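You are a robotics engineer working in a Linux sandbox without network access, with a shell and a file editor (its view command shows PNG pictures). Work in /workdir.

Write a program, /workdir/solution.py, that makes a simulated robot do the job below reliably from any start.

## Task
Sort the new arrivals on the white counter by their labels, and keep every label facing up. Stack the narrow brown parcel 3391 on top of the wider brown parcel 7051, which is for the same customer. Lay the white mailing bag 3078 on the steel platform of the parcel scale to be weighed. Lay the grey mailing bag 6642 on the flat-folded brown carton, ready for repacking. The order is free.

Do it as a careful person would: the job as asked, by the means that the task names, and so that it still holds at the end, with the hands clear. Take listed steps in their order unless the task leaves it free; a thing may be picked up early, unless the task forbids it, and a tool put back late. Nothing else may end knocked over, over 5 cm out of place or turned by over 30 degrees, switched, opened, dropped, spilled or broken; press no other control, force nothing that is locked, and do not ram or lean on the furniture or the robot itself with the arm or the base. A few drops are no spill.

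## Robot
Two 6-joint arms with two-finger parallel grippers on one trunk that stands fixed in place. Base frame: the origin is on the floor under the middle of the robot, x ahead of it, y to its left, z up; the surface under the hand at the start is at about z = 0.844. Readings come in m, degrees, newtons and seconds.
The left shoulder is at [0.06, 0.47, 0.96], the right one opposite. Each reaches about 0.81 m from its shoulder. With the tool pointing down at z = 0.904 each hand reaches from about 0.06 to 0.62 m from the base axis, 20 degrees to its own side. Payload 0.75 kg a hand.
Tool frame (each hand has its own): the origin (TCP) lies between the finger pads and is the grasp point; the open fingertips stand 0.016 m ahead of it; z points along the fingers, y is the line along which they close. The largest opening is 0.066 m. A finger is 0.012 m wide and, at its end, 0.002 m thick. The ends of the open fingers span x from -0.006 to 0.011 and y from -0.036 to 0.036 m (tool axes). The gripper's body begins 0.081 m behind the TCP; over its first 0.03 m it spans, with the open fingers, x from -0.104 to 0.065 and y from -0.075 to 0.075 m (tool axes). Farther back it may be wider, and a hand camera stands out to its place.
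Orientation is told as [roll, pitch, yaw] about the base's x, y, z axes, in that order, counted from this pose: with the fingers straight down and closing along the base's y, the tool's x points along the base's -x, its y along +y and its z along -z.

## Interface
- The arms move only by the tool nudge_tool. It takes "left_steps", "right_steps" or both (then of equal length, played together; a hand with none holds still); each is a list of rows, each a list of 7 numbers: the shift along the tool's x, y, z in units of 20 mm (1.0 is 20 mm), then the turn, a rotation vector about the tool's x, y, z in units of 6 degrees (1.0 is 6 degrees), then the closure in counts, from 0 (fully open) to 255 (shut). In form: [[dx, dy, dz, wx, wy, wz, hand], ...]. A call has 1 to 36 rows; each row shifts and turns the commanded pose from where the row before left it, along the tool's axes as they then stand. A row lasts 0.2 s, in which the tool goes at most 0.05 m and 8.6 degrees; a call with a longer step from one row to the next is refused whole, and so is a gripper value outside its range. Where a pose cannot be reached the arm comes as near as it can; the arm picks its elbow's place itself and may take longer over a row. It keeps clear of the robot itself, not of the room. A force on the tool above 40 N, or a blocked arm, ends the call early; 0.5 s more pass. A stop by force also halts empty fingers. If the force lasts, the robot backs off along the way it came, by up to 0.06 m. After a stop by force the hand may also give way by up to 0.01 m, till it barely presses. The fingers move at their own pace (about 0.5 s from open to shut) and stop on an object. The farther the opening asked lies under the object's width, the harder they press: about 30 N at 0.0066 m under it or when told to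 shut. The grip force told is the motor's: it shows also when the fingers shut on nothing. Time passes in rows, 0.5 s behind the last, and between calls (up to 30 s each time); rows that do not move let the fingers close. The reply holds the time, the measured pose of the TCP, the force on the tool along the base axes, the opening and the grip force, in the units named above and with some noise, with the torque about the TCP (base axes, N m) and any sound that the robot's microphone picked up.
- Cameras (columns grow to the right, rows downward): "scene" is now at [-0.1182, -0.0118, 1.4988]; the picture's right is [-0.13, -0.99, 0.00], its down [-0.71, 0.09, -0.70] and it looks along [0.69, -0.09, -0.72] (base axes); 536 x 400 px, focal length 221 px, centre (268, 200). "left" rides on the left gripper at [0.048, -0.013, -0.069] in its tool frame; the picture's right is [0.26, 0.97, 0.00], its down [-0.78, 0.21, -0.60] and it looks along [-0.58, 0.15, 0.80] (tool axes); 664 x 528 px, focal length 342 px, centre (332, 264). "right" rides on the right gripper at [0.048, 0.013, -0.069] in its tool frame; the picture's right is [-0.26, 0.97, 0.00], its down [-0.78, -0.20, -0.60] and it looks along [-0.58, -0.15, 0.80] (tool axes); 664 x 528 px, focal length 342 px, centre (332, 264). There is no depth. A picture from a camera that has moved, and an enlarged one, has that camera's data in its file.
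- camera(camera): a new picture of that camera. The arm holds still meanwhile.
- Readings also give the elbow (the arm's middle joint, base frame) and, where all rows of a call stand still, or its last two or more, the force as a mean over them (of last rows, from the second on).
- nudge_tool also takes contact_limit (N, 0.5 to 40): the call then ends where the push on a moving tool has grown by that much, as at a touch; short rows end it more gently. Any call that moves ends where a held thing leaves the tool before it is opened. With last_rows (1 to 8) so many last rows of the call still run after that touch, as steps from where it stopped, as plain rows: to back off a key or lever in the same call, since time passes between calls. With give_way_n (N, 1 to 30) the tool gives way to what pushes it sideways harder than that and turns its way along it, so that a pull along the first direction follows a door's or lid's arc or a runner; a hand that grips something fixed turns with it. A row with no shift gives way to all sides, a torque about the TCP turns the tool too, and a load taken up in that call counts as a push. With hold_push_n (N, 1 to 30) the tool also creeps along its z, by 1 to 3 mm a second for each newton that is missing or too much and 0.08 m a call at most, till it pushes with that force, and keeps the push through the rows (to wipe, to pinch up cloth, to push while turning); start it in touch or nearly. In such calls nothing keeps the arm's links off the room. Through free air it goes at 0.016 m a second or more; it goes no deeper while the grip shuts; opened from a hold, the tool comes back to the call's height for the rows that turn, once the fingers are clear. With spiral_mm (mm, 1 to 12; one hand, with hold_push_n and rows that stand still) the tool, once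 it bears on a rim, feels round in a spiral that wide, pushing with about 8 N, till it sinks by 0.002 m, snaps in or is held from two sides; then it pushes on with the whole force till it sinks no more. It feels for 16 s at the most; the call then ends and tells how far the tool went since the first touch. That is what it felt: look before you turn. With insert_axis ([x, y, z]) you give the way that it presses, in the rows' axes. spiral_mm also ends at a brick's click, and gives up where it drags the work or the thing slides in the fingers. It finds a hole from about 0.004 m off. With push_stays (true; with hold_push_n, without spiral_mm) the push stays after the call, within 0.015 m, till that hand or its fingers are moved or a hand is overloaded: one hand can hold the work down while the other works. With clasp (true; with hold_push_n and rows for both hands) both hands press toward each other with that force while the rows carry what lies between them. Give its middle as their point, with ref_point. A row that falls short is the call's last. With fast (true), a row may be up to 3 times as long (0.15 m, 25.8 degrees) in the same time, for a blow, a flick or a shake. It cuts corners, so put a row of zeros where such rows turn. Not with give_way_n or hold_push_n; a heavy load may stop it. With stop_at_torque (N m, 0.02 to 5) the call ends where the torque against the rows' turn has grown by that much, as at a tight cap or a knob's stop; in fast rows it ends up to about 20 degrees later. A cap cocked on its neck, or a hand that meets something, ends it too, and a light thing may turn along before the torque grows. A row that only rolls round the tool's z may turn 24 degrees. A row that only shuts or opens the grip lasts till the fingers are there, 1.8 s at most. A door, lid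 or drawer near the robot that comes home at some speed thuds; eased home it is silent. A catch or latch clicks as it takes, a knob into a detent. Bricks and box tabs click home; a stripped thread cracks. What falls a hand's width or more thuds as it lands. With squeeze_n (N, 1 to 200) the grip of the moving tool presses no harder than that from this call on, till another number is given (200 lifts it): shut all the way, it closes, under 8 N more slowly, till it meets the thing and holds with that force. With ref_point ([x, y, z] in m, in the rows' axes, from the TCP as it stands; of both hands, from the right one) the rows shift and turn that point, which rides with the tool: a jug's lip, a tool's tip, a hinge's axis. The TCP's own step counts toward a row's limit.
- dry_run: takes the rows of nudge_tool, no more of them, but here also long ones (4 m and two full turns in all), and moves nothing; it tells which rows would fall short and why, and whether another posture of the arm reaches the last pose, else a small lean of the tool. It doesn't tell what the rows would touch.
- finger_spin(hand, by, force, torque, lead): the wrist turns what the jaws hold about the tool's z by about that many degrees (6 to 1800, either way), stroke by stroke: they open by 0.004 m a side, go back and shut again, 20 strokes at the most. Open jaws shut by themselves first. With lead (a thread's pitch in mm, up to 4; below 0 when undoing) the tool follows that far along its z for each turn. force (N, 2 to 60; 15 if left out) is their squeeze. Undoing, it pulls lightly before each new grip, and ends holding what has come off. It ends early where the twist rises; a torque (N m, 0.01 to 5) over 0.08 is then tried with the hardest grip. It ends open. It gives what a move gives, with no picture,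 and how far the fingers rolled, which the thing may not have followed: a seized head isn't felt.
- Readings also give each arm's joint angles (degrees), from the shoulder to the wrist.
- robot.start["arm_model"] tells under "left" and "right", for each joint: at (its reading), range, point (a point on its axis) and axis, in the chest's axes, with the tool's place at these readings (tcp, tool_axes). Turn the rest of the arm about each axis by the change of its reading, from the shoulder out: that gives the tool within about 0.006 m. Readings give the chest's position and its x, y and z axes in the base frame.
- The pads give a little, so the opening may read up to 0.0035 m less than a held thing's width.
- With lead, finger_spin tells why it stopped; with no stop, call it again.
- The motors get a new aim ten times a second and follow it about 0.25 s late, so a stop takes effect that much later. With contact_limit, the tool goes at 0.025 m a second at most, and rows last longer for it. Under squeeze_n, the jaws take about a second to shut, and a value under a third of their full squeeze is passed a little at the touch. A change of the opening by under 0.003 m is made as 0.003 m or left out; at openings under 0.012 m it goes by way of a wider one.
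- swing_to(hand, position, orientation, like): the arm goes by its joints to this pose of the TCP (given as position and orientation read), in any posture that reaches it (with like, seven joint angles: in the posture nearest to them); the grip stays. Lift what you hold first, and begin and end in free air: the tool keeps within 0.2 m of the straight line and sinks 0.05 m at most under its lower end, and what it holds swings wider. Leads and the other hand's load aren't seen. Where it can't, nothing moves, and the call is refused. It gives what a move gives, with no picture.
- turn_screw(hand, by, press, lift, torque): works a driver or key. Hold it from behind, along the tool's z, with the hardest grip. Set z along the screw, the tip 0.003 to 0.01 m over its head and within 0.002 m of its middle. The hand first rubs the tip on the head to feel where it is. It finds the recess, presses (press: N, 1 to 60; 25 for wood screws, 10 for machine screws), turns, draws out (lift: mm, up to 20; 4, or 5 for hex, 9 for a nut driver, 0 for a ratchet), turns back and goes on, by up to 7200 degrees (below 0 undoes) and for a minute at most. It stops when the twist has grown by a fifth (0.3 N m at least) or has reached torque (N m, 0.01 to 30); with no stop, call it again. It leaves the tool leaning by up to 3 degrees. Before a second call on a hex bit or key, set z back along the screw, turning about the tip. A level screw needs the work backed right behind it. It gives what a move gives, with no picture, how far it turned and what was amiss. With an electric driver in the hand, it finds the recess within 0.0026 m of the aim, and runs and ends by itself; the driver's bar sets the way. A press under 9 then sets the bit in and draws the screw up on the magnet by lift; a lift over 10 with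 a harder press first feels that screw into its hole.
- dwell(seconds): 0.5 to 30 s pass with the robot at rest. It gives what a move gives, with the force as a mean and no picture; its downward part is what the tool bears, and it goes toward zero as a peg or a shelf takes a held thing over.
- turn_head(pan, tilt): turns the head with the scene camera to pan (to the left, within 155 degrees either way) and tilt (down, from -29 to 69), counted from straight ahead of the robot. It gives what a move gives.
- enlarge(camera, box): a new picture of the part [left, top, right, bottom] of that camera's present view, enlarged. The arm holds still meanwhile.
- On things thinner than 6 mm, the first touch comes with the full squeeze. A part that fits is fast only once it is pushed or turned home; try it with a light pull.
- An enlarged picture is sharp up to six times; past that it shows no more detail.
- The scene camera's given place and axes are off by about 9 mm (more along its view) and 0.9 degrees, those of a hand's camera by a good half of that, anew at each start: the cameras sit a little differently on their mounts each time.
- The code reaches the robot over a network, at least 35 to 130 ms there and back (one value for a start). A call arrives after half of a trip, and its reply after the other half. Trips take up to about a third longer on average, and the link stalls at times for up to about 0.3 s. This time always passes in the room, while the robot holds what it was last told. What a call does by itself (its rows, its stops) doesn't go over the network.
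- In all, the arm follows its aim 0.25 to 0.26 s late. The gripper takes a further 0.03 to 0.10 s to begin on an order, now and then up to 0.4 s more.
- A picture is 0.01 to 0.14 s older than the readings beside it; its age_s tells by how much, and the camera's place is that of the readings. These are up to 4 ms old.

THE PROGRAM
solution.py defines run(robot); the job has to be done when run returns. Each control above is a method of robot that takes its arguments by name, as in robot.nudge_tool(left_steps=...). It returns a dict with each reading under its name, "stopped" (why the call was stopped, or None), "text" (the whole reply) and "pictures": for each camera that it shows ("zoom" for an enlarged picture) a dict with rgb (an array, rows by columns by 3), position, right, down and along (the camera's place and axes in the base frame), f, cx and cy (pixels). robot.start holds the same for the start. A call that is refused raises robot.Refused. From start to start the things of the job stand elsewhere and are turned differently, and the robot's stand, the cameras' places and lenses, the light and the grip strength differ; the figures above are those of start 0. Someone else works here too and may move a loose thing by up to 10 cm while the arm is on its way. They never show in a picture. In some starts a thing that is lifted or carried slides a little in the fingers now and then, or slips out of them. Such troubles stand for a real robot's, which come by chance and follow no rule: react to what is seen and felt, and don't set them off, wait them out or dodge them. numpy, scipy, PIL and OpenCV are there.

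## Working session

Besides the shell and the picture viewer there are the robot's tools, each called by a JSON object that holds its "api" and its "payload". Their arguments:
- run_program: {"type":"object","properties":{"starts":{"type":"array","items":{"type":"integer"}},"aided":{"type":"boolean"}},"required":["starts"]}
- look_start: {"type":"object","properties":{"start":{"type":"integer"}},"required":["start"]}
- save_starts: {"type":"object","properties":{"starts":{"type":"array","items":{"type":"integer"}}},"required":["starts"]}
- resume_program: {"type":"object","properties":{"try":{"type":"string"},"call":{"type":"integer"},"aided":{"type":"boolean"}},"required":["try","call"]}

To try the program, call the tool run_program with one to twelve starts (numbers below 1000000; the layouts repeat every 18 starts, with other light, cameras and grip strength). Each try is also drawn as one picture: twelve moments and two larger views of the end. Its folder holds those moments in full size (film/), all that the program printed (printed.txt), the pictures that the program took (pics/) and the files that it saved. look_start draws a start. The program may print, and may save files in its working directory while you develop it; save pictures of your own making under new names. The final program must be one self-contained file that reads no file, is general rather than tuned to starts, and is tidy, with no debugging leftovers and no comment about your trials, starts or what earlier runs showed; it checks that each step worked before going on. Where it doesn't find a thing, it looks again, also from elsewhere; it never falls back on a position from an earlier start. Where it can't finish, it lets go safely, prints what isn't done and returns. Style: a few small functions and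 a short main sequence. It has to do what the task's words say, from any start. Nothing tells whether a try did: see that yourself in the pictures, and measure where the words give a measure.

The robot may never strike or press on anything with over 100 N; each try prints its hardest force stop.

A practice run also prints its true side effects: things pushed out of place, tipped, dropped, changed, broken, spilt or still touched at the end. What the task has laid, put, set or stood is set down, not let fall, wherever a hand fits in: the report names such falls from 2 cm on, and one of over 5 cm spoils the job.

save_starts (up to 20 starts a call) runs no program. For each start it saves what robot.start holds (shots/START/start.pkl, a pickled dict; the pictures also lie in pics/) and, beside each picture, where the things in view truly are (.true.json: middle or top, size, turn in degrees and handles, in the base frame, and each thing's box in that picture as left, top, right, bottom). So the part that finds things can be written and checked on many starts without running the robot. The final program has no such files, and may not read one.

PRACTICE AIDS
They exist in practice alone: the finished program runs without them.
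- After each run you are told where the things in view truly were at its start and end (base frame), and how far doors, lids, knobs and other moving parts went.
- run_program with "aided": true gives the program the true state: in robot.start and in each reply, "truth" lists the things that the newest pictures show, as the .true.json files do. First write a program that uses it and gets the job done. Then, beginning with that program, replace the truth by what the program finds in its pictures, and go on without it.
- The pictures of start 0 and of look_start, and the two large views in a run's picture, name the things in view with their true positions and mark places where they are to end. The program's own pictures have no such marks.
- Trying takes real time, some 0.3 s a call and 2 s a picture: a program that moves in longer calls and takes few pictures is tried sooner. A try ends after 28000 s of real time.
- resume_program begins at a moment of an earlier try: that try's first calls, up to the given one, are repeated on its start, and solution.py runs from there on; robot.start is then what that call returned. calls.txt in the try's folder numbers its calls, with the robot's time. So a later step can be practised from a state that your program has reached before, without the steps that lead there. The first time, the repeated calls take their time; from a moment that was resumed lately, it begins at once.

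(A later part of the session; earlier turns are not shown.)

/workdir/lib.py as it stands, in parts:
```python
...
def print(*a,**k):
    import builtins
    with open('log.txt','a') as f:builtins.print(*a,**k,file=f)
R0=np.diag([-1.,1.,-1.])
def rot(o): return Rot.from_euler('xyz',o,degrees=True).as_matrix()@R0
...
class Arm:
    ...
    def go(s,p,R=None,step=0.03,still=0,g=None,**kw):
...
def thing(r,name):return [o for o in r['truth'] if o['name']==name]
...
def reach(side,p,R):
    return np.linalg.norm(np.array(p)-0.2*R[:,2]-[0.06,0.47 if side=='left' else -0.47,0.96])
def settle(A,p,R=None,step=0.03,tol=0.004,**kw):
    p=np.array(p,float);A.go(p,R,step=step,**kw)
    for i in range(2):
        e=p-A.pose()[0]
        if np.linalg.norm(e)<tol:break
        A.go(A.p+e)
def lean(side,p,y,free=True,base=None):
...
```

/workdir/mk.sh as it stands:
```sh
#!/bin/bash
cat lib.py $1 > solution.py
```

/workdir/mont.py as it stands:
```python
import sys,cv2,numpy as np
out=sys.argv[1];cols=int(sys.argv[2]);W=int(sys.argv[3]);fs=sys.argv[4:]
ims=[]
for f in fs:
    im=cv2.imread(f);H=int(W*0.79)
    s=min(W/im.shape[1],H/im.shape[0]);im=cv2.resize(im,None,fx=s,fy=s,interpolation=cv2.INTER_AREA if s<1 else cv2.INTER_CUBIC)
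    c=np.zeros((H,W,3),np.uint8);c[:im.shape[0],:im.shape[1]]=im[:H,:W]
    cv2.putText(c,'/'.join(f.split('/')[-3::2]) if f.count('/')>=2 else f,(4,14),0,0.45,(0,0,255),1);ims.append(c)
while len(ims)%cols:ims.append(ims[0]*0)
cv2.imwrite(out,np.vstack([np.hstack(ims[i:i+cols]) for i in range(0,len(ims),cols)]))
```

{"api": "run_program", "payload": {"starts": [1,7,12,9,10,13], "aided": true}}

```text
start 1: the program ran to its end; ended at 52 s after 22 calls; force stops 0; side effects: none; picture: runs/007_start1/film.png
truly, at the start (base frame, m): parcel middle [0.466, 0.11, 0.881], turned -46.0 degrees; parcel middle [0.679, 0.057, 0.891], turned -68.0 degrees; mailing bag middle [0.624, 0.299, 0.854]; scale platform top [0.399, 0.33, 0.888], turned -90.0 degrees; mailing bag middle [0.638, -0.232, 0.855]; flat-folded carton middle [0.396, -0.331, 0.847], turned -77.0 degrees; scale tare key middle [0.254, 0.25, 0.877], slid to -0.0 (shut 0.0, open 0.002); parcel scale middle [0.37, 0.33, 0.866], turned -90.0 degrees; scale power switch middle [0.255, 0.415, 0.879], turned to 12.0 degrees (shut -12.0, open 12.0)
truly, at the end (base frame, m): parcel middle [0.466, 0.11, 0.881], turned -46.0 degrees; parcel middle [0.679, 0.057, 0.891], turned -68.0 degrees; mailing bag middle [0.408, 0.328, 0.914]; scale platform top [0.399, 0.33, 0.888], turned -90.0 degrees; mailing bag middle [0.411, -0.337, 0.876]; flat-folded carton middle [0.396, -0.331, 0.847], turned -77.0 degrees; scale power switch middle [0.255, 0.415, 0.879], turned to 12.0 degrees (shut -12.0, open 12.0); parcel scale middle [0.37, 0.33, 0.866], turned -90.0 degrees; scale tare key middle [0.254, 0.25, 0.877], slid to -0.0 (shut 0.0, open 0.002)
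truly, parts that move: scale tare key slides from 0 (shut) to 2 (open) mm: -0 at the start, -0 to -0 on the way, -0 at the end; scale power switch turns from -12 (shut) to 12 (open) degrees: 12 at the start, 12 to 12 on the way, 12 at the end

start 7: the program ran to its end; ended at 48 s after 22 calls; force stops 0; side effects: none; picture: runs/007_start7/film.png
truly, at the start (base frame, m): parcel middle [0.403, 0.067, 0.881], turned -96.0 degrees; parcel middle [0.655, 0.071, 0.891], turned 1.0 degrees; mailing bag middle [0.624, 0.299, 0.854]; scale platform top [0.399, 0.33, 0.888], turned -90.0 degrees; mailing bag middle [0.638, -0.232, 0.855]; flat-folded carton middle [0.392, -0.323, 0.847], turned -94.0 degrees; scale tare key middle [0.254, 0.25, 0.877], slid to -0.0 (shut 0.0, open 0.002); parcel scale middle [0.37, 0.33, 0.866], turned -90.0 degrees; scale power switch middle [0.255, 0.415, 0.879], turned to 12.0 degrees (shut -12.0, open 12.0)
truly, at the end (base frame, m): parcel middle [0.403, 0.067, 0.881], turned -96.0 degrees; parcel middle [0.655, 0.071, 0.891], turned 1.0 degrees; mailing bag middle [0.398, 0.336, 0.909]; scale platform top [0.399, 0.33, 0.888], turned -90.0 degrees; mailing bag middle [0.404, -0.317, 0.881]; flat-folded carton middle [0.392, -0.323, 0.847], turned -94.0 degrees; scale power switch middle [0.255, 0.415, 0.879], turned to 12.0 degrees (shut -12.0, open 12.0); parcel scale middle [0.37, 0.33, 0.866], turned -90.0 degrees; scale tare key middle [0.254, 0.25, 0.877], slid to -0.0 (shut 0.0, open 0.002)
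truly, parts that move: scale tare key slides from 0 (shut) to 2 (open) mm: -0 at the start, -0 to -0 on the way, -0 at the end; scale power switch turns from -12 (shut) to 12 (open) degrees: 12 at the start, 12 to 12 on the way, 12 at the end

start 12: the program ran to its end; ended at 47 s after 22 calls; force stops 0; side effects: none; picture: runs/007_start12/film.png
truly, at the start (base frame, m): parcel middle [0.321, 0.046, 0.881], turned 17.0 degrees; parcel middle [0.575, 0.01, 0.891], turned -125.0 degrees; mailing bag middle [0.624, 0.248, 0.854]; scale platform top [0.399, 0.28, 0.888], turned -90.0 degrees; mailing bag middle [0.638, -0.282, 0.855]; flat-folded carton middle [0.412, -0.315, 0.847], turned 95.0 degrees; scale tare key middle [0.254, 0.2, 0.877], slid to -0.0 (shut 0.0, open 0.002); parcel scale middle [0.37, 0.28, 0.866], turned -90.0 degrees; scale power switch middle [0.255, 0.365, 0.879], turned to 12.0 degrees (shut -12.0, open 12.0)
truly, at the end (base frame, m): parcel middle [0.321, 0.046, 0.881], turned 17.0 degrees; parcel middle [0.575, 0.01, 0.891], turned -125.0 degrees; mailing bag middle [0.398, 0.29, 0.915]; scale platform top [0.399, 0.28, 0.888], turned -90.0 degrees; mailing bag middle [0.396, -0.319, 0.875]; flat-folded carton middle [0.412, -0.315, 0.847], turned 95.0 degrees; scale power switch middle [0.255, 0.365, 0.879], turned to 12.0 degrees (shut -12.0, open 12.0); parcel scale middle [0.37, 0.28, 0.866], turned -90.0 degrees; scale tare key middle [0.254, 0.2, 0.877], slid to -0.0 (shut 0.0, open 0.002)
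truly, parts that move: scale tare key slides from 0 (shut) to 2 (open) mm: -0 at the start, -0 to -0 on the way, -0 at the end; scale power switch turns from -12 (shut) to 12 (open) degrees: 12 at the start, 12 to 12 on the way, 12 at the end

start 9: the program ran to its end; ended at 43 s after 25 calls; force stops 0; side effects: none; picture: runs/007_start9/film.png
truly, at the start (base frame, m): parcel middle [0.395, 0.002, 0.881], turned -148.0 degrees; parcel middle [0.649, 0.04, 0.891], turned 95.0 degrees; mailing bag middle [0.624, 0.248, 0.854]; scale platform top [0.399, 0.28, 0.888], turned -90.0 degrees; mailing bag middle [0.638, -0.282, 0.855]; flat-folded carton middle [0.4, -0.317, 0.847], turned 93.0 degrees; scale tare key middle [0.254, 0.2, 0.877], slid to -0.0 (shut 0.0, open 0.002); parcel scale middle [0.37, 0.28, 0.866], turned -90.0 degrees; scale power switch middle [0.255, 0.365, 0.879], turned to 12.0 degrees (shut -12.0, open 12.0)
truly, at the end (base frame, m): parcel middle [0.395, 0.002, 0.881], turned -148.0 degrees; parcel middle [0.649, 0.04, 0.891], turned 95.0 degrees; mailing bag middle [0.39, 0.289, 0.904]; scale platform top [0.399, 0.28, 0.888], turned -90.0 degrees; mailing bag middle [0.4, -0.291, 0.875]; flat-folded carton middle [0.391, -0.317, 0.847], turned 93.0 degrees; scale power switch middle [0.255, 0.365, 0.879], turned to 12.0 degrees (shut -12.0, open 12.0); parcel scale middle [0.37, 0.28, 0.866], turned -90.0 degrees; scale tare key middle [0.254, 0.2, 0.877], slid to -0.0 (shut 0.0, open 0.002)
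truly, parts that move: scale tare key slides from 0 (shut) to 2 (open) mm: -0 at the start, -0 to -0 on the way, -0 at the end; scale power switch turns from -12 (shut) to 12 (open) degrees: 12 at the start, 12 to 12 on the way, 12 at the end

start 10: the program ran to its end; ended at 44 s after 25 calls; force stops 0; side effects: none; picture: runs/007_start10/film.png
truly, at the start (base frame, m): parcel middle [0.322, 0.017, 0.881], turned -62.0 degrees; parcel middle [0.623, 0.003, 0.891], turned 114.0 degrees; mailing bag middle [0.624, 0.249, 0.854]; scale platform top [0.399, 0.28, 0.888], turned -90.0 degrees; mailing bag middle [0.639, -0.285, 0.855]; flat-folded carton middle [0.427, -0.333, 0.847], turned -91.0 degrees; scale tare key middle [0.254, 0.2, 0.877], slid to -0.0 (shut 0.0, open 0.002); parcel scale middle [0.37, 0.28, 0.866], turned -90.0 degrees; scale power switch middle [0.255, 0.365, 0.879], turned to 12.0 degrees (shut -12.0, open 12.0)
truly, at the end (base frame, m): parcel middle [0.322, 0.017, 0.881], turned -62.0 degrees; parcel middle [0.623, 0.003, 0.891], turned 114.0 degrees; mailing bag middle [0.413, 0.274, 0.911]; scale platform top [0.399, 0.28, 0.888], turned -90.0 degrees; mailing bag middle [0.406, -0.31, 0.877]; flat-folded carton middle [0.411, -0.332, 0.847], turned -89.0 degrees; scale power switch middle [0.255, 0.365, 0.879], turned to 12.0 degrees (shut -12.0, open 12.0); parcel scale middle [0.37, 0.28, 0.866], turned -90.0 degrees; scale tare key middle [0.254, 0.2, 0.877], slid to -0.0 (shut 0.0, open 0.002)
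truly, parts that move: scale tare key slides from 0 (shut) to 2 (open) mm: -0 at the start, -0 to -0 on the way, -0 at the end; scale power switch turns from -12 (shut) to 12 (open) degrees: 12 at the start, 12 to 12 on the way, 12 at the end

start 13: the program ran to its end; ended at 43 s after 24 calls; force stops 0; side effects: none; picture: runs/007_start13/film.png
truly, at the start (base frame, m): parcel middle [0.32, 0.077, 0.881], turned -59.0 degrees; parcel middle [0.563, 0.009, 0.891], turned -94.0 degrees; mailing bag middle [0.624, 0.248, 0.854]; scale platform top [0.399, 0.28, 0.888], turned -90.0 degrees; mailing bag middle [0.638, -0.283, 0.855]; flat-folded carton middle [0.417, -0.352, 0.847], turned -79.0 degrees; scale tare key middle [0.254, 0.2, 0.877], slid to -0.0 (shut 0.0, open 0.002); parcel scale middle [0.37, 0.28, 0.866], turned -90.0 degrees; scale power switch middle [0.255, 0.365, 0.879], turned to 12.0 degrees (shut -12.0, open 12.0)
truly, at the end (base frame, m): parcel middle [0.32, 0.077, 0.881], turned -59.0 degrees; parcel middle [0.563, 0.009, 0.891], turned -94.0 degrees; mailing bag middle [0.62, 0.246, 0.854]; scale platform top [0.399, 0.28, 0.888], turned -90.0 degrees; mailing bag middle [0.41, -0.322, 0.881]; flat-folded carton middle [0.404, -0.355, 0.847], turned -79.0 degrees; scale power switch middle [0.255, 0.365, 0.879], turned to 12.0 degrees (shut -12.0, open 12.0); parcel scale middle [0.37, 0.28, 0.866], turned -90.0 degrees; scale tare key middle [0.254, 0.2, 0.877], slid to -0.0 (shut 0.0, open 0.002)
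truly, parts that move: scale tare key slides from 0 (shut) to 2 (open) mm: -0 at the start, -0 to -0 on the way, -0 at the end; scale power switch turns from -12 (shut) to 12 (open) degrees: 12 at the start, 12 to 12 on the way, 12 at the end
```

```bash
cd /workdir; python3 mont.py v/a.png 4 400 $(for D in $(ls -d runs/007*); do ls $D/pics/*zoom.png; done); grep -E "RES|EXTRA" runs/007*/log.txt
```

```text
runs/007_start1/log.txt:RES left P short 66 off [ 0.009 -0.002  0.026] top 0.061 area 0.0216
runs/007_start1/log.txt:RES right P short 66 off [ 0.015 -0.006  0.026] top 0.067 area 0.028
runs/007_start10/log.txt:RES left E 40 lift6 off [ 0.014 -0.006  0.023] top 0.056 area 0.0193
runs/007_start10/log.txt:RES right E 40 lift6 off [-0.021  0.023  0.027] top 0.082 area 0.0282
runs/007_start12/log.txt:RES left P short 50 near off [-0.001  0.01   0.027] top 0.063 area 0.0195
runs/007_start12/log.txt:RES right P short 50 near off [-0.016 -0.004  0.025] top 0.077 area 0.0256
runs/007_start13/log.txt:RES left E 55 lift4.5 tilt12 off [ 0.221 -0.034 -0.034] top -0.022 area 0.0346
runs/007_start13/log.txt:RES right E 55 lift4.5 tilt12 off [-0.007  0.03   0.031] top 0.082 area 0.0221
runs/007_start7/log.txt:RES left P long 66 off [-0.001  0.006  0.021] top 0.071 area 0.0197
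runs/007_start7/log.txt:RES right P long 66 off [0.012 0.006 0.031] top 0.101 area 0.0154
runs/007_start9/log.txt:RES left E 40 lift3 off [-0.009  0.009  0.016] top 0.046 area 0.0267
runs/007_start9/log.txt:RES right E 40 lift3 off [0.    0.026 0.025] top 0.064 area 0.0332
```

View /workdir/v/a.png

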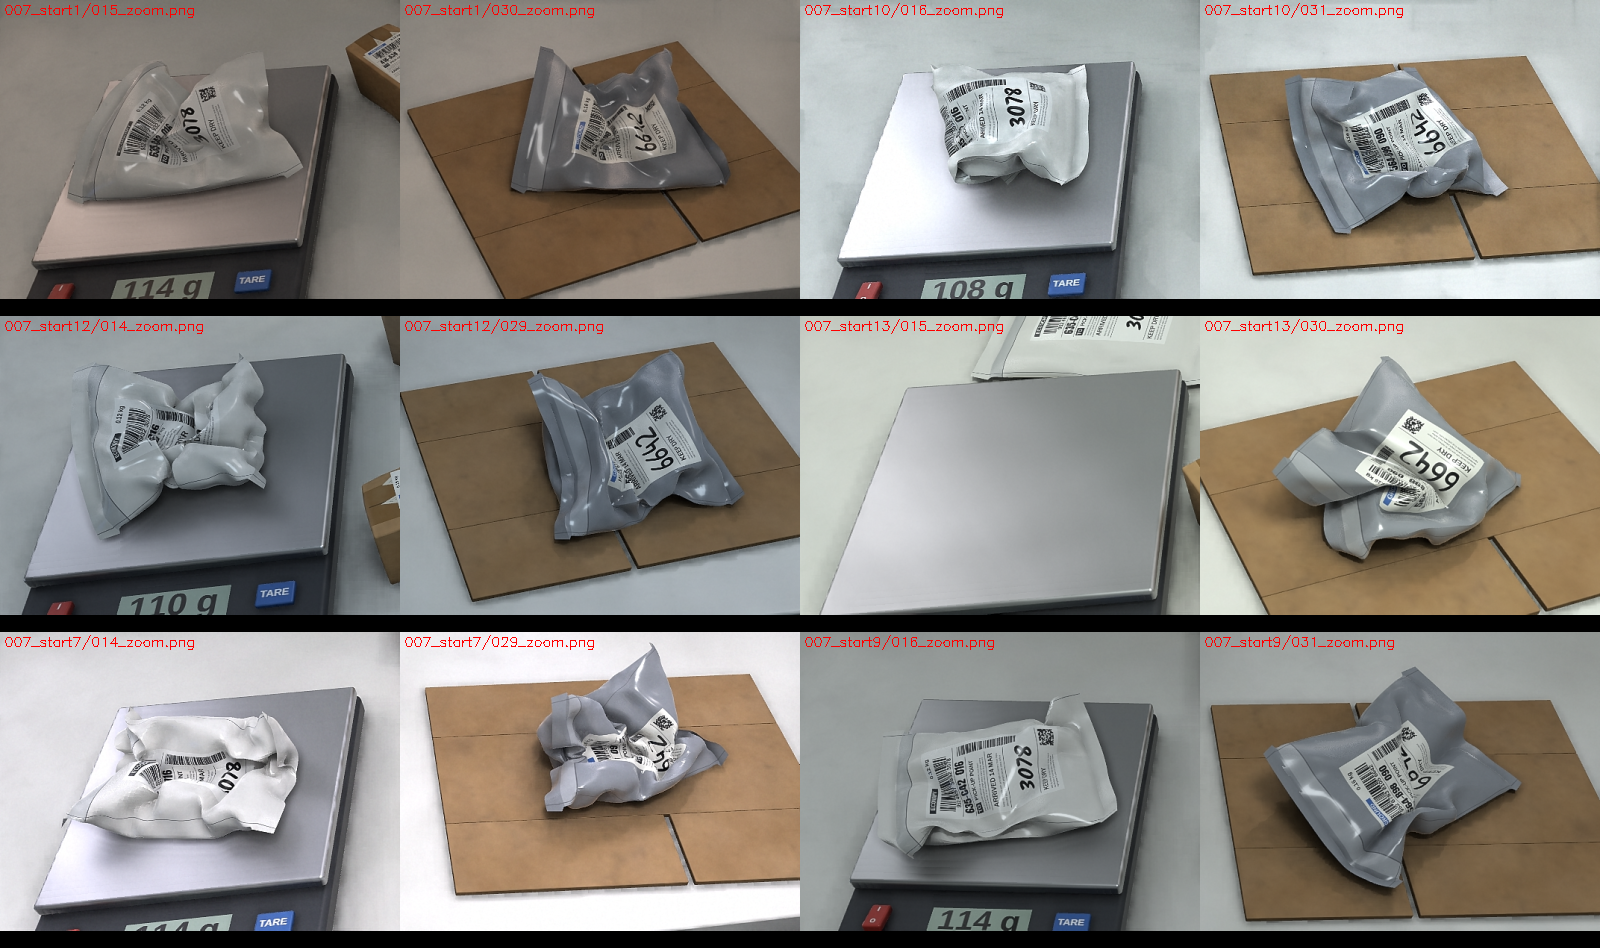

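```bash
cd /workdir; cat >> lib.py <<'EOF'
def SH(side):return np.array([0.06,0.47 if side=='left' else -0.47,0.96])
def tool(heading,tilt):
    return Rot.from_euler('yz',[-tilt,heading],degrees=True).as_matrix()@R0
def hv(a):return np.array([np.cos(np.radians(a)),np.sin(np.radians(a)),0])
def wrist_bend(side,p,R):
    w=np.array(p)-0.2*R[:,2]-SH(side);d=np.linalg.norm(w);r=np.hypot(*w[:2])
    a=np.arccos(np.clip((0.3**2+d*d-0.306**2)/(0.6*d),-1,1));s=np.arctan2(w[2],r)-a
    f=np.array([w[0]/r*np.cos(s),w[1]/r*np.cos(s),np.sin(s)])
    return np.degrees(np.arccos(f@R[:,2]))
def wrap(a,per=360):return (a+per/2)%per-per/2
def plan(nc,nyaw,wc,wyaw):
    out=[]
    for side in('left','right'):
        S=SH(side)
        for head in (nyaw,nyaw+180):
            phi=wrap(head-np.degrees(np.arctan2(nc[1]-S[1],nc[0]-S[0])))
            if abs(phi)>110:continue
            for tilt in (25,30,35,40,45,50):
                Rg=tool(head,tilt);pg=np.array([nc[0],nc[1],0.901])-hv(head)*0.018
                if reach(side,pg+Z*0.13,Rg)>0.59:continue
                b=min(wrist_bend(side,pg,Rg),wrist_bend(side,pg+Z*0.13,Rg));b2=wrist_bend(side,pg+Z*0.13,Rg)
                rad=np.degrees(np.arctan2(wc[1]-S[1],wc[0]-S[0]))
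                for dh in range(-60,61,5):
                    hp=rad+dh;Rp=tool(hp,tilt);pp=np.array([wc[0],wc[1],0.995])-hv(hp)*0.018
                    short=max(0,reach(side,pp+Z*0.025,Rp)-0.592)
                    cost=short*100+max(0,abs(wrap(hp-wyaw,180))-15)/60+tilt/50+max(0,25-b)/10+max(0,b2-100)/10+abs(phi)/180
                    out.append((cost,side,wrap(head),tilt,round(phi),round(b),round(b2),round(wrap(hp)),round(wrap(hp-wyaw,180)),round(short,3)))
    return min(out)
EOF
python3 - <<'EOF'
import json
exec(open('lib.py').read());import builtins
for i in range(18):
    t=json.load(open(f'shots/{i}/pics/000_scene.true.json'))['things']
    n,w=sorted([o for o in t if o['name']=='parcel'],key=lambda o:o['size'][0])
    builtins.print(i,[round(float(x),3) if not isinstance(x,str) else x for x in plan(n['centre'],n['yaw']+90,w['centre'],w['yaw']+90)])
EOF
cat > p3.py <<'EOF'
def run(robot):
    st={'last':robot.start};D={}
    L=Arm(robot,'left',st);R=Arm(robot,'right',st)
    def keep(k,r):
        D[k]={a:b for a,b in r.items() if a!='text'};return r
    keep('start',robot.start)
    L.go([0.27,0.47,1.12],rot([0,0,0]),step=0.045);R.go([0.27,-0.47,1.12],rot([0,0,0]),step=0.045)
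    robot.turn_head(pan=0,tilt=47)
    r=keep('scene',robot.camera(camera='scene'));c=r['pictures']['scene'];f=c['f']
    k=0
    for v in(-0.2,0.2):
        for u in(-0.53,0,0.53):
            keep('tile%d'%k,robot.enlarge(camera='scene',box=[int(268+f*(u-.28)),int(200+f*(v-.209)),int(268+f*(u+.28)),int(200+f*(v+.209))]));k+=1
    n,w=sorted(thing(r,'parcel'),key=lambda o:o['size'][0])
    b=sorted(thing(r,'mailing bag'),key=lambda o:o['centre'][1])
    P=plan(n['centre'],n['yaw']+90,w['centre'],w['yaw']+90);print(P);D['plan']=P
    A=L if P[1]=='left' else R;Rg=tool(P[2],P[3]);pg=np.array([*n['centre'][:2],0.901])-hv(P[2])*0.018
    A.go(pg+Z*0.16,Rg,step=0.045)
    keep('p0',robot.camera(camera=A.side))
    settle(A,pg+Z*0.09);keep('p1',robot.camera(camera=A.side))
    settle(A,pg+Z*0.048,tol=0.002);keep('p2',robot.camera(camera=A.side))
    A.go(pg+Z*0.16);A.go([0.27,SH(A.side)[1],1.12],rot([0,0,0]),step=0.045)
    for A,o in((R,b[0]),(L,b[1])):
        c=np.array([*o['centre'][:2],0.94]);y=[1 if A.side=='left' else -1,0,0]
        Rb=lean(A.side,c,y)
        A.go(c+[-0.08,0,0.06],Rb,step=0.045);A.go(c);keep('bag'+A.side,robot.camera(camera=A.side))
    keep('end',robot.camera(camera='scene'))
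    pickle.dump(D,open('data.pkl','wb'))
EOF
./mk.sh p3.py
```

```text
0 [1.096, 'left', -95.0, 45.0, -35.0, 41.0, 57.0, -51.0, -13.0, 0.0]
1 [8.846, 'right', 44.0, 50.0, -11.0, 25.0, 44.0, 40.0, 18.0, 0.077]
2 [0.567, 'right', 67.0, 25.0, 12.0, 32.0, 56.0, 64.0, -10.0, 0.0]
3 [1.251, 'left', -136.0, 40.0, -81.0, 73.0, 90.0, -14.0, -14.0, 0.0]
4 [1.145, 'right', 45.0, 30.0, -2.0, 26.0, 50.0, 51.0, -47.0, 0.0]
5 [0.931, 'left', -16.0, 35.0, 35.0, 39.0, 57.0, -19.0, -17.0, 0.0]
6 [1.647, 'left', -32.0, 40.0, 14.0, 17.0, 39.0, -31.0, 12.0, 0.0]
7 [1.578, 'left', -6.0, 50.0, 44.0, 46.0, 58.0, -54.0, 35.0, 0.0]
8 [5.404, 'left', -46.0, 50.0, 9.0, 11.0, 28.0, -43.0, -5.0, 0.03]
9 [3.379, 'left', -58.0, 50.0, -4.0, 4.0, 24.0, -26.0, -31.0, 0.0]
10 [1.484, 'right', 28.0, 50.0, -34.0, 37.0, 48.0, 40.0, 16.0, 0.003]
11 [1.053, 'right', 90.0, 45.0, 27.0, 31.0, 46.0, 25.0, 10.0, 0.0]
12 [1.513, 'left', -73.0, 40.0, -15.0, 19.0, 39.0, -47.0, -12.0, 0.0]
13 [1.213, 'right', 31.0, 45.0, -34.0, 39.0, 54.0, 19.0, 23.0, 0.0]
14 [1.159, 'right', 15.0, 45.0, -47.0, 49.0, 63.0, 20.0, 12.0, 0.0]
15 [2.063, 'left', -123.0, 50.0, -73.0, 75.0, 88.0, -31.0, -15.0, 0.007]
16 [1.17, 'left', -41.0, 35.0, 19.0, 27.0, 48.0, -63.0, 37.0, 0.0]
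17 [1.687, 'left', -114.0, 50.0, -60.0, 66.0, 79.0, -44.0, 36.0, 0.0]
```

{"api": "run_program", "payload": {"starts": [0,1,2,3,4,5,6,7,8], "aided": true}}

```text
start 0: the program ran to its end; ended at 29 s after 27 calls; force stops 0; side effects: none; picture: runs/008_start0/film.png
truly, at the start (base frame, m): parcel middle [0.368, -0.059, 0.881], turned 175.0 degrees; parcel middle [0.557, -0.042, 0.891], turned -128.0 degrees; mailing bag middle [0.624, 0.198, 0.854]; scale platform top [0.399, 0.23, 0.888], turned -90.0 degrees; mailing bag middle [0.641, -0.33, 0.857]; flat-folded carton middle [0.38, -0.37, 0.847], turned -90.0 degrees; scale tare key middle [0.254, 0.15, 0.877], slid to -0.0 (shut 0.0, open 0.002); parcel scale middle [0.37, 0.23, 0.866], turned -90.0 degrees; scale power switch middle [0.255, 0.315, 0.879], turned to 12.0 degrees (shut -12.0, open 12.0)
truly, at the end (base frame, m): parcel middle [0.368, -0.059, 0.881], turned 175.0 degrees; parcel middle [0.557, -0.042, 0.891], turned -128.0 degrees; mailing bag middle [0.624, 0.198, 0.854]; scale platform top [0.399, 0.23, 0.888], turned -90.0 degrees; mailing bag middle [0.641, -0.33, 0.857]; flat-folded carton middle [0.38, -0.37, 0.847], turned -90.0 degrees; parcel scale middle [0.37, 0.23, 0.866], turned -90.0 degrees; scale tare key middle [0.254, 0.15, 0.877], slid to -0.0 (shut 0.0, open 0.002); scale power switch middle [0.255, 0.315, 0.879], turned to 12.0 degrees (shut -12.0, open 12.0)
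truly, parts that move: scale tare key slides from 0 (shut) to 2 (open) mm: -0 at the start, -0 to -0 on the way, -0 at the end; scale power switch turns from -12 (shut) to 12 (open) degrees: 12 at the start, 12 to 12 on the way, 12 at the end

start 1: the program ran to its end; ended at 29 s after 27 calls; force stops 0; side effects: none; picture: runs/008_start1/film.png
truly, at the start (base frame, m): parcel middle [0.466, 0.11, 0.881], turned -46.0 degrees; parcel middle [0.679, 0.057, 0.891], turned -68.0 degrees; mailing bag middle [0.624, 0.299, 0.854]; scale platform top [0.399, 0.33, 0.888], turned -90.0 degrees; mailing bag middle [0.638, -0.232, 0.855]; flat-folded carton middle [0.396, -0.331, 0.847], turned -77.0 degrees; scale tare key middle [0.254, 0.25, 0.877], slid to -0.0 (shut 0.0, open 0.002); parcel scale middle [0.37, 0.33, 0.866], turned -90.0 degrees; scale power switch middle [0.255, 0.415, 0.879], turned to 12.0 degrees (shut -12.0, open 12.0)
truly, at the end (base frame, m): parcel middle [0.466, 0.11, 0.881], turned -46.0 degrees; parcel middle [0.679, 0.057, 0.891], turned -68.0 degrees; mailing bag middle [0.624, 0.299, 0.854]; scale platform top [0.399, 0.33, 0.888], turned -90.0 degrees; mailing bag middle [0.638, -0.232, 0.855]; flat-folded carton middle [0.396, -0.331, 0.847], turned -77.0 degrees; parcel scale middle [0.37, 0.33, 0.866], turned -90.0 degrees; scale tare key middle [0.254, 0.25, 0.877], slid to -0.0 (shut 0.0, open 0.002); scale power switch middle [0.255, 0.415, 0.879], turned to 12.0 degrees (shut -12.0, open 12.0)
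truly, parts that move: scale tare key slides from 0 (shut) to 2 (open) mm: -0 at the start, -0 to -0 on the way, -0 at the end; scale power switch turns from -12 (shut) to 12 (open) degrees: 12 at the start, 12 to 12 on the way, 12 at the end

start 2: the program ran to its end; ended at 27 s after 27 calls; force stops 0; side effects: none; picture: runs/008_start2/film.png
truly, at the start (base frame, m): parcel middle [0.309, -0.114, 0.881], turned 157.0 degrees; parcel middle [0.531, -0.09, 0.891], turned 164.0 degrees; mailing bag middle [0.624, 0.148, 0.854]; scale platform top [0.399, 0.18, 0.888], turned -90.0 degrees; mailing bag middle [0.638, -0.382, 0.855]; flat-folded carton middle [0.413, -0.419, 0.847], turned -85.0 degrees; scale tare key middle [0.254, 0.1, 0.877], slid to -0.0 (shut 0.0, open 0.002); parcel scale middle [0.37, 0.18, 0.866], turned -90.0 degrees; scale power switch middle [0.255, 0.265, 0.879], turned to 12.0 degrees (shut -12.0, open 12.0)
truly, at the end (base frame, m): parcel middle [0.309, -0.114, 0.881], turned 157.0 degrees; parcel middle [0.531, -0.09, 0.891], turned 164.0 degrees; mailing bag middle [0.624, 0.148, 0.854]; scale platform top [0.399, 0.18, 0.888], turned -90.0 degrees; mailing bag middle [0.638, -0.382, 0.855]; flat-folded carton middle [0.413, -0.419, 0.847], turned -85.0 degrees; parcel scale middle [0.37, 0.18, 0.866], turned -90.0 degrees; scale tare key middle [0.254, 0.1, 0.877], slid to -0.0 (shut 0.0, open 0.002); scale power switch middle [0.255, 0.265, 0.879], turned to 12.0 degrees (shut -12.0, open 12.0)
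truly, parts that move: scale tare key slides from 0 (shut) to 2 (open) mm: -0 at the start, -0 to -0 on the way, -0 at the end; scale power switch turns from -12 (shut) to 12 (open) degrees: 12 at the start, 12 to 12 on the way, 12 at the end

start 3: the program ran to its end; ended at 30 s after 27 calls; force stops 0; side effects: none; picture: runs/008_start3/film.png
truly, at the start (base frame, m): parcel middle [0.308, 0.119, 0.881], turned -46.0 degrees; parcel middle [0.656, 0.138, 0.891], turned 90.0 degrees; mailing bag middle [0.624, 0.349, 0.854]; scale platform top [0.399, 0.38, 0.888], turned -90.0 degrees; mailing bag middle [0.639, -0.183, 0.854]; flat-folded carton middle [0.421, -0.277, 0.847], turned 114.0 degrees; scale tare key middle [0.254, 0.3, 0.877], slid to -0.0 (shut 0.0, open 0.002); parcel scale middle [0.37, 0.38, 0.866], turned -90.0 degrees; scale power switch middle [0.255, 0.465, 0.879], turned to 12.0 degrees (shut -12.0, open 12.0)
truly, at the end (base frame, m): parcel middle [0.308, 0.119, 0.881], turned -46.0 degrees; parcel middle [0.656, 0.138, 0.891], turned 90.0 degrees; mailing bag middle [0.624, 0.349, 0.854]; scale platform top [0.399, 0.38, 0.888], turned -90.0 degrees; mailing bag middle [0.639, -0.183, 0.854]; flat-folded carton middle [0.421, -0.277, 0.847], turned 114.0 degrees; parcel scale middle [0.37, 0.38, 0.866], turned -90.0 degrees; scale tare key middle [0.254, 0.3, 0.877], slid to -0.0 (shut 0.0, open 0.002); scale power switch middle [0.255, 0.465, 0.879], turned to 12.0 degrees (shut -12.0, open 12.0)
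truly, parts that move: scale tare key slides from 0 (shut) to 2 (open) mm: -0 at the start, -0 to -0 on the way, -0 at the end; scale power switch turns from -12 (shut) to 12 (open) degrees: 12 at the start, 12 to 12 on the way, 12 at the end

start 4: the program ran to its end; ended at 25 s after 27 calls; force stops 0; side effects: none; picture: runs/008_start4/film.png
truly, at the start (base frame, m): parcel middle [0.396, -0.112, 0.881], turned 135.0 degrees; parcel middle [0.592, -0.085, 0.891], turned -172.0 degrees; mailing bag middle [0.624, 0.149, 0.854]; scale platform top [0.399, 0.18, 0.888], turned -90.0 degrees; mailing bag middle [0.641, -0.38, 0.857]; flat-folded carton middle [0.38, -0.42, 0.847], turned -90.0 degrees; scale tare key middle [0.254, 0.1, 0.877], slid to -0.0 (shut 0.0, open 0.002); parcel scale middle [0.37, 0.18, 0.866], turned -90.0 degrees; scale power switch middle [0.255, 0.265, 0.879], turned to 12.0 degrees (shut -12.0, open 12.0)
truly, at the end (base frame, m): parcel middle [0.396, -0.112, 0.881], turned 135.0 degrees; parcel middle [0.592, -0.085, 0.891], turned -172.0 degrees; mailing bag middle [0.624, 0.149, 0.854]; scale platform top [0.399, 0.18, 0.888], turned -90.0 degrees; mailing bag middle [0.641, -0.38, 0.857]; flat-folded carton middle [0.38, -0.42, 0.847], turned -90.0 degrees; parcel scale middle [0.37, 0.18, 0.866], turned -90.0 degrees; scale tare key middle [0.254, 0.1, 0.877], slid to -0.0 (shut 0.0, open 0.002); scale power switch middle [0.255, 0.265, 0.879], turned to 12.0 degrees (shut -12.0, open 12.0)
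truly, parts that move: scale tare key slides from 0 (shut) to 2 (open) mm: -0 at the start, -0 to -0 on the way, -0 at the end; scale power switch turns from -12 (shut) to 12 (open) degrees: 12 at the start, 12 to 12 on the way, 12 at the end

start 5: the program ran to its end; ended at 26 s after 27 calls; force stops 0; side effects: none; picture: runs/008_start5/film.png
truly, at the start (base frame, m): parcel middle [0.369, 0.084, 0.881], turned 74.0 degrees; parcel middle [0.651, 0.141, 0.891], turned 88.0 degrees; mailing bag middle [0.674, 0.349, 0.854]; scale platform top [0.449, 0.38, 0.888], turned -90.0 degrees; mailing bag middle [0.688, -0.182, 0.855]; flat-folded carton middle [0.46, -0.226, 0.847], turned -86.0 degrees; scale tare key middle [0.304, 0.3, 0.877], slid to -0.0 (shut 0.0, open 0.002); parcel scale middle [0.42, 0.38, 0.866], turned -90.0 degrees; scale power switch middle [0.305, 0.465, 0.879], turned to 12.0 degrees (shut -12.0, open 12.0)
truly, at the end (base frame, m): parcel middle [0.45, 0.144, 0.881], turned 72.0 degrees; parcel middle [0.651, 0.141, 0.891], turned 88.0 degrees; mailing bag middle [0.674, 0.349, 0.854]; scale platform top [0.449, 0.38, 0.888], turned -90.0 degrees; mailing bag middle [0.688, -0.182, 0.855]; flat-folded carton middle [0.46, -0.226, 0.847], turned -86.0 degrees; parcel scale middle [0.42, 0.38, 0.866], turned -90.0 degrees; scale tare key middle [0.304, 0.3, 0.877], slid to -0.0 (shut 0.0, open 0.002); scale power switch middle [0.305, 0.465, 0.879], turned to 12.0 degrees (shut -12.0, open 12.0)
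truly, parts that move: scale tare key slides from 0 (shut) to 2 (open) mm: -0 at the start, -0 to -0 on the way, -0 at the end; scale power switch turns from -12 (shut) to 12 (open) degrees: 12 at the start, 12 to 12 on the way, 12 at the end

start 6: the program ran to its end; ended at 25 s after 27 calls; force stops 0; side effects: none; picture: runs/008_start6/film.png
truly, at the start (base frame, m): parcel middle [0.393, 0.126, 0.881], turned 58.0 degrees; parcel middle [0.66, 0.112, 0.891], turned 47.0 degrees; mailing bag middle [0.624, 0.349, 0.854]; scale platform top [0.399, 0.38, 0.888], turned -90.0 degrees; mailing bag middle [0.638, -0.182, 0.855]; flat-folded carton middle [0.394, -0.308, 0.847], turned -90.0 degrees; scale tare key middle [0.254, 0.3, 0.877], slid to -0.0 (shut 0.0, open 0.002); parcel scale middle [0.37, 0.38, 0.866], turned -90.0 degrees; scale power switch middle [0.255, 0.465, 0.879], turned to 12.0 degrees (shut -12.0, open 12.0)
truly, at the end (base frame, m): parcel middle [0.393, 0.126, 0.881], turned 58.0 degrees; parcel middle [0.66, 0.112, 0.891], turned 47.0 degrees; mailing bag middle [0.624, 0.349, 0.854]; scale platform top [0.399, 0.38, 0.888], turned -90.0 degrees; mailing bag middle [0.638, -0.182, 0.855]; flat-folded carton middle [0.394, -0.308, 0.847], turned -90.0 degrees; parcel scale middle [0.37, 0.38, 0.866], turned -90.0 degrees; scale tare key middle [0.254, 0.3, 0.877], slid to -0.0 (shut 0.0, open 0.002); scale power switch middle [0.255, 0.465, 0.879], turned to 12.0 degrees (shut -12.0, open 12.0)
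truly, parts that move: scale tare key slides from 0 (shut) to 2 (open) mm: -0 at the start, -0 to -0 on the way, -0 at the end; scale power switch turns from -12 (shut) to 12 (open) degrees: 12 at the start, 12 to 12 on the way, 12 at the end

start 7: the program ran to its end; ended at 26 s after 27 calls; force stops 0; side effects: none; picture: runs/008_start7/film.png
truly, at the start (base frame, m): parcel middle [0.403, 0.067, 0.881], turned -96.0 degrees; parcel middle [0.655, 0.071, 0.891], turned 1.0 degrees; mailing bag middle [0.624, 0.299, 0.854]; scale platform top [0.399, 0.33, 0.888], turned -90.0 degrees; mailing bag middle [0.638, -0.232, 0.855]; flat-folded carton middle [0.392, -0.323, 0.847], turned -94.0 degrees; scale tare key middle [0.254, 0.25, 0.877], slid to -0.0 (shut 0.0, open 0.002); parcel scale middle [0.37, 0.33, 0.866], turned -90.0 degrees; scale power switch middle [0.255, 0.415, 0.879], turned to 12.0 degrees (shut -12.0, open 12.0)
truly, at the end (base frame, m): parcel middle [0.403, 0.067, 0.881], turned -96.0 degrees; parcel middle [0.655, 0.071, 0.891], turned 1.0 degrees; mailing bag middle [0.624, 0.299, 0.854]; scale platform top [0.399, 0.33, 0.888], turned -90.0 degrees; mailing bag middle [0.638, -0.232, 0.855]; flat-folded carton middle [0.392, -0.323, 0.847], turned -94.0 degrees; parcel scale middle [0.37, 0.33, 0.866], turned -90.0 degrees; scale tare key middle [0.254, 0.25, 0.877], slid to -0.0 (shut 0.0, open 0.002); scale power switch middle [0.255, 0.415, 0.879], turned to 12.0 degrees (shut -12.0, open 12.0)
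truly, parts that move: scale tare key slides from 0 (shut) to 2 (open) mm: -0 at the start, -0 to -0 on the way, -0 at the end; scale power switch turns from -12 (shut) to 12 (open) degrees: 12 at the start, 12 to 12 on the way, 12 at the end

start 8: the program ran to its end; ended at 27 s after 27 calls; force stops 0; side effects: none; picture: runs/008_start8/film.png
truly, at the start (base frame, m): parcel middle [0.395, -0.016, 0.881], turned 44.0 degrees; parcel middle [0.619, -0.05, 0.891], turned 52.0 degrees; mailing bag middle [0.624, 0.199, 0.854]; scale platform top [0.399, 0.23, 0.888], turned -90.0 degrees; mailing bag middle [0.641, -0.33, 0.857]; flat-folded carton middle [0.38, -0.37, 0.847], turned -90.0 degrees; scale tare key middle [0.254, 0.15, 0.877], slid to -0.0 (shut 0.0, open 0.002); parcel scale middle [0.37, 0.23, 0.866], turned -90.0 degrees; scale power switch middle [0.255, 0.315, 0.879], turned to 12.0 degrees (shut -12.0, open 12.0)
truly, at the end (base frame, m): parcel middle [0.395, -0.016, 0.881], turned 44.0 degrees; parcel middle [0.619, -0.05, 0.891], turned 52.0 degrees; mailing bag middle [0.624, 0.199, 0.854]; scale platform top [0.399, 0.23, 0.888], turned -90.0 degrees; mailing bag middle [0.641, -0.33, 0.857]; flat-folded carton middle [0.38, -0.37, 0.847], turned -90.0 degrees; parcel scale middle [0.37, 0.23, 0.866], turned -90.0 degrees; scale tare key middle [0.254, 0.15, 0.877], slid to -0.0 (shut 0.0, open 0.002); scale power switch middle [0.255, 0.315, 0.879], turned to 12.0 degrees (shut -12.0, open 12.0)
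truly, parts that move: scale tare key slides from 0 (shut) to 2 (open) mm: -0 at the start, -0 to -0 on the way, -0 at the end; scale power switch turns from -12 (shut) to 12 (open) degrees: 12 at the start, 12 to 12 on the way, 12 at the end
```

```bash
cd /workdir; python3 - <<'EOF'
import pickle,numpy as np,cv2
ims=[]
for i in (0,1,5,7):
    D=pickle.load(open(f'runs/008_start{i}/data.pkl','rb'))
    if i==5:
        for k,r in D.items():
            if k!='plan':print(k,r['time_s'],[o['centre'] for o in r['truth'] if o['name']=='parcel' and o['size'][0]<0.1],r['left_position'])
    row=[cv2.resize(list(D[k]['pictures'].values())[0]['rgb'][:,:,::-1],(380,302),interpolation=cv2.INTER_AREA) for k in('p0','p1','p2','bagleft','bagright')]
    ims.append(np.hstack(row))
cv2.imwrite('v/a.png',np.vstack(ims))
EOF
```

```text
start 0.0 [[0.369, 0.084, 0.881]] [0.3444, 0.2381, 1.0941]Traceback (most recent call last):
  File "<stdin>", line 7, in <module>
KeyError: 'time_s'
```

View /workdir/v/a.png

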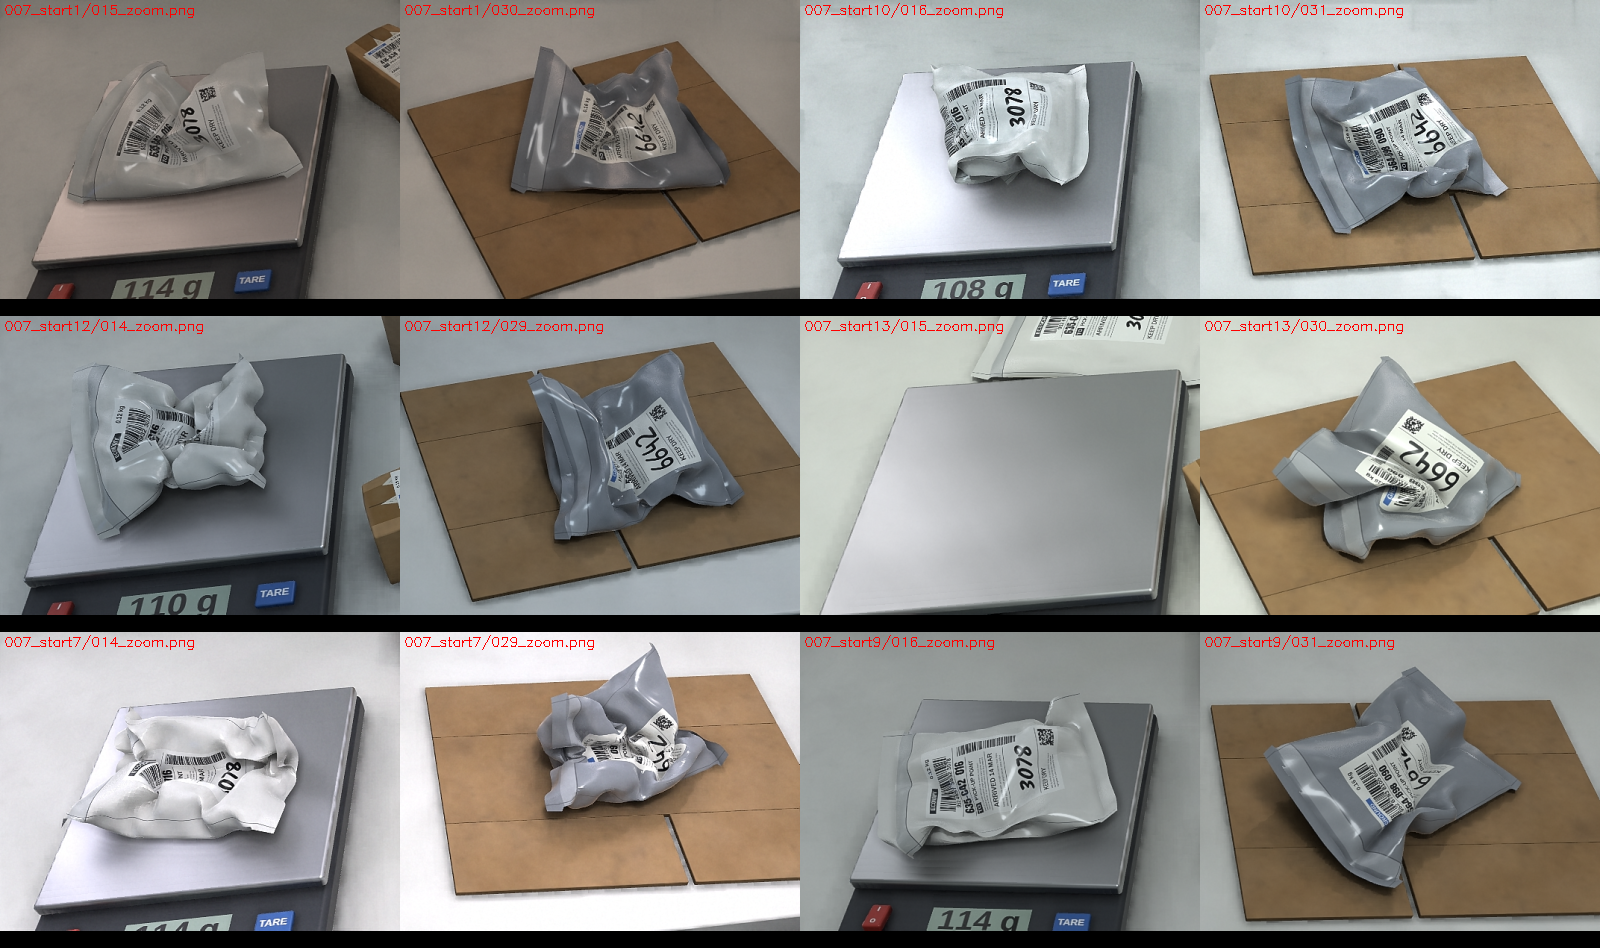

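```bash
cd /workdir; python3 - <<'EOF'
import pickle,numpy as np,cv2
ims=[]
for i in (0,1,5,7):
    D=pickle.load(open(f'runs/008_start{i}/data.pkl','rb'))
    if i==5:
        print(list(D['p0'].keys()))
        for k,r in D.items():
            if k!='plan':print(k,[o['centre'] for o in r['truth'] if o['name']=='parcel' and o['size'][0]<0.1],end='; ')
    row=[cv2.resize(list(D[k]['pictures'].values())[0]['rgb'][:,:,::-1],(380,302),interpolation=cv2.INTER_AREA) for k in('p0','p1','p2','bagleft','bagright')]
    ims.append(np.hstack(row))
cv2.imwrite('v/b.png',np.vstack(ims))
EOF
```

```text
['stopped', 'taken', 'truth', 'pictures']
start [[0.369, 0.084, 0.881]]; scene [[0.369, 0.084, 0.881]]; tile0 [[0.369, 0.084, 0.881]]; tile1 [[0.369, 0.084, 0.881]]; tile2 [[0.369, 0.084, 0.881]]; tile3 [[0.369, 0.084, 0.881]]; tile4 [[0.369, 0.084, 0.881]]; tile5 [[0.369, 0.084, 0.881]]; p0 [[0.369, 0.084, 0.881]]; p1 [[0.369, 0.084, 0.881]]; p2 [[0.45, 0.144, 0.881]]; bagright [[0.45, 0.144, 0.881]]; bagleft [[0.45, 0.144, 0.881]]; end [[0.45, 0.144, 0.881]]; 
```

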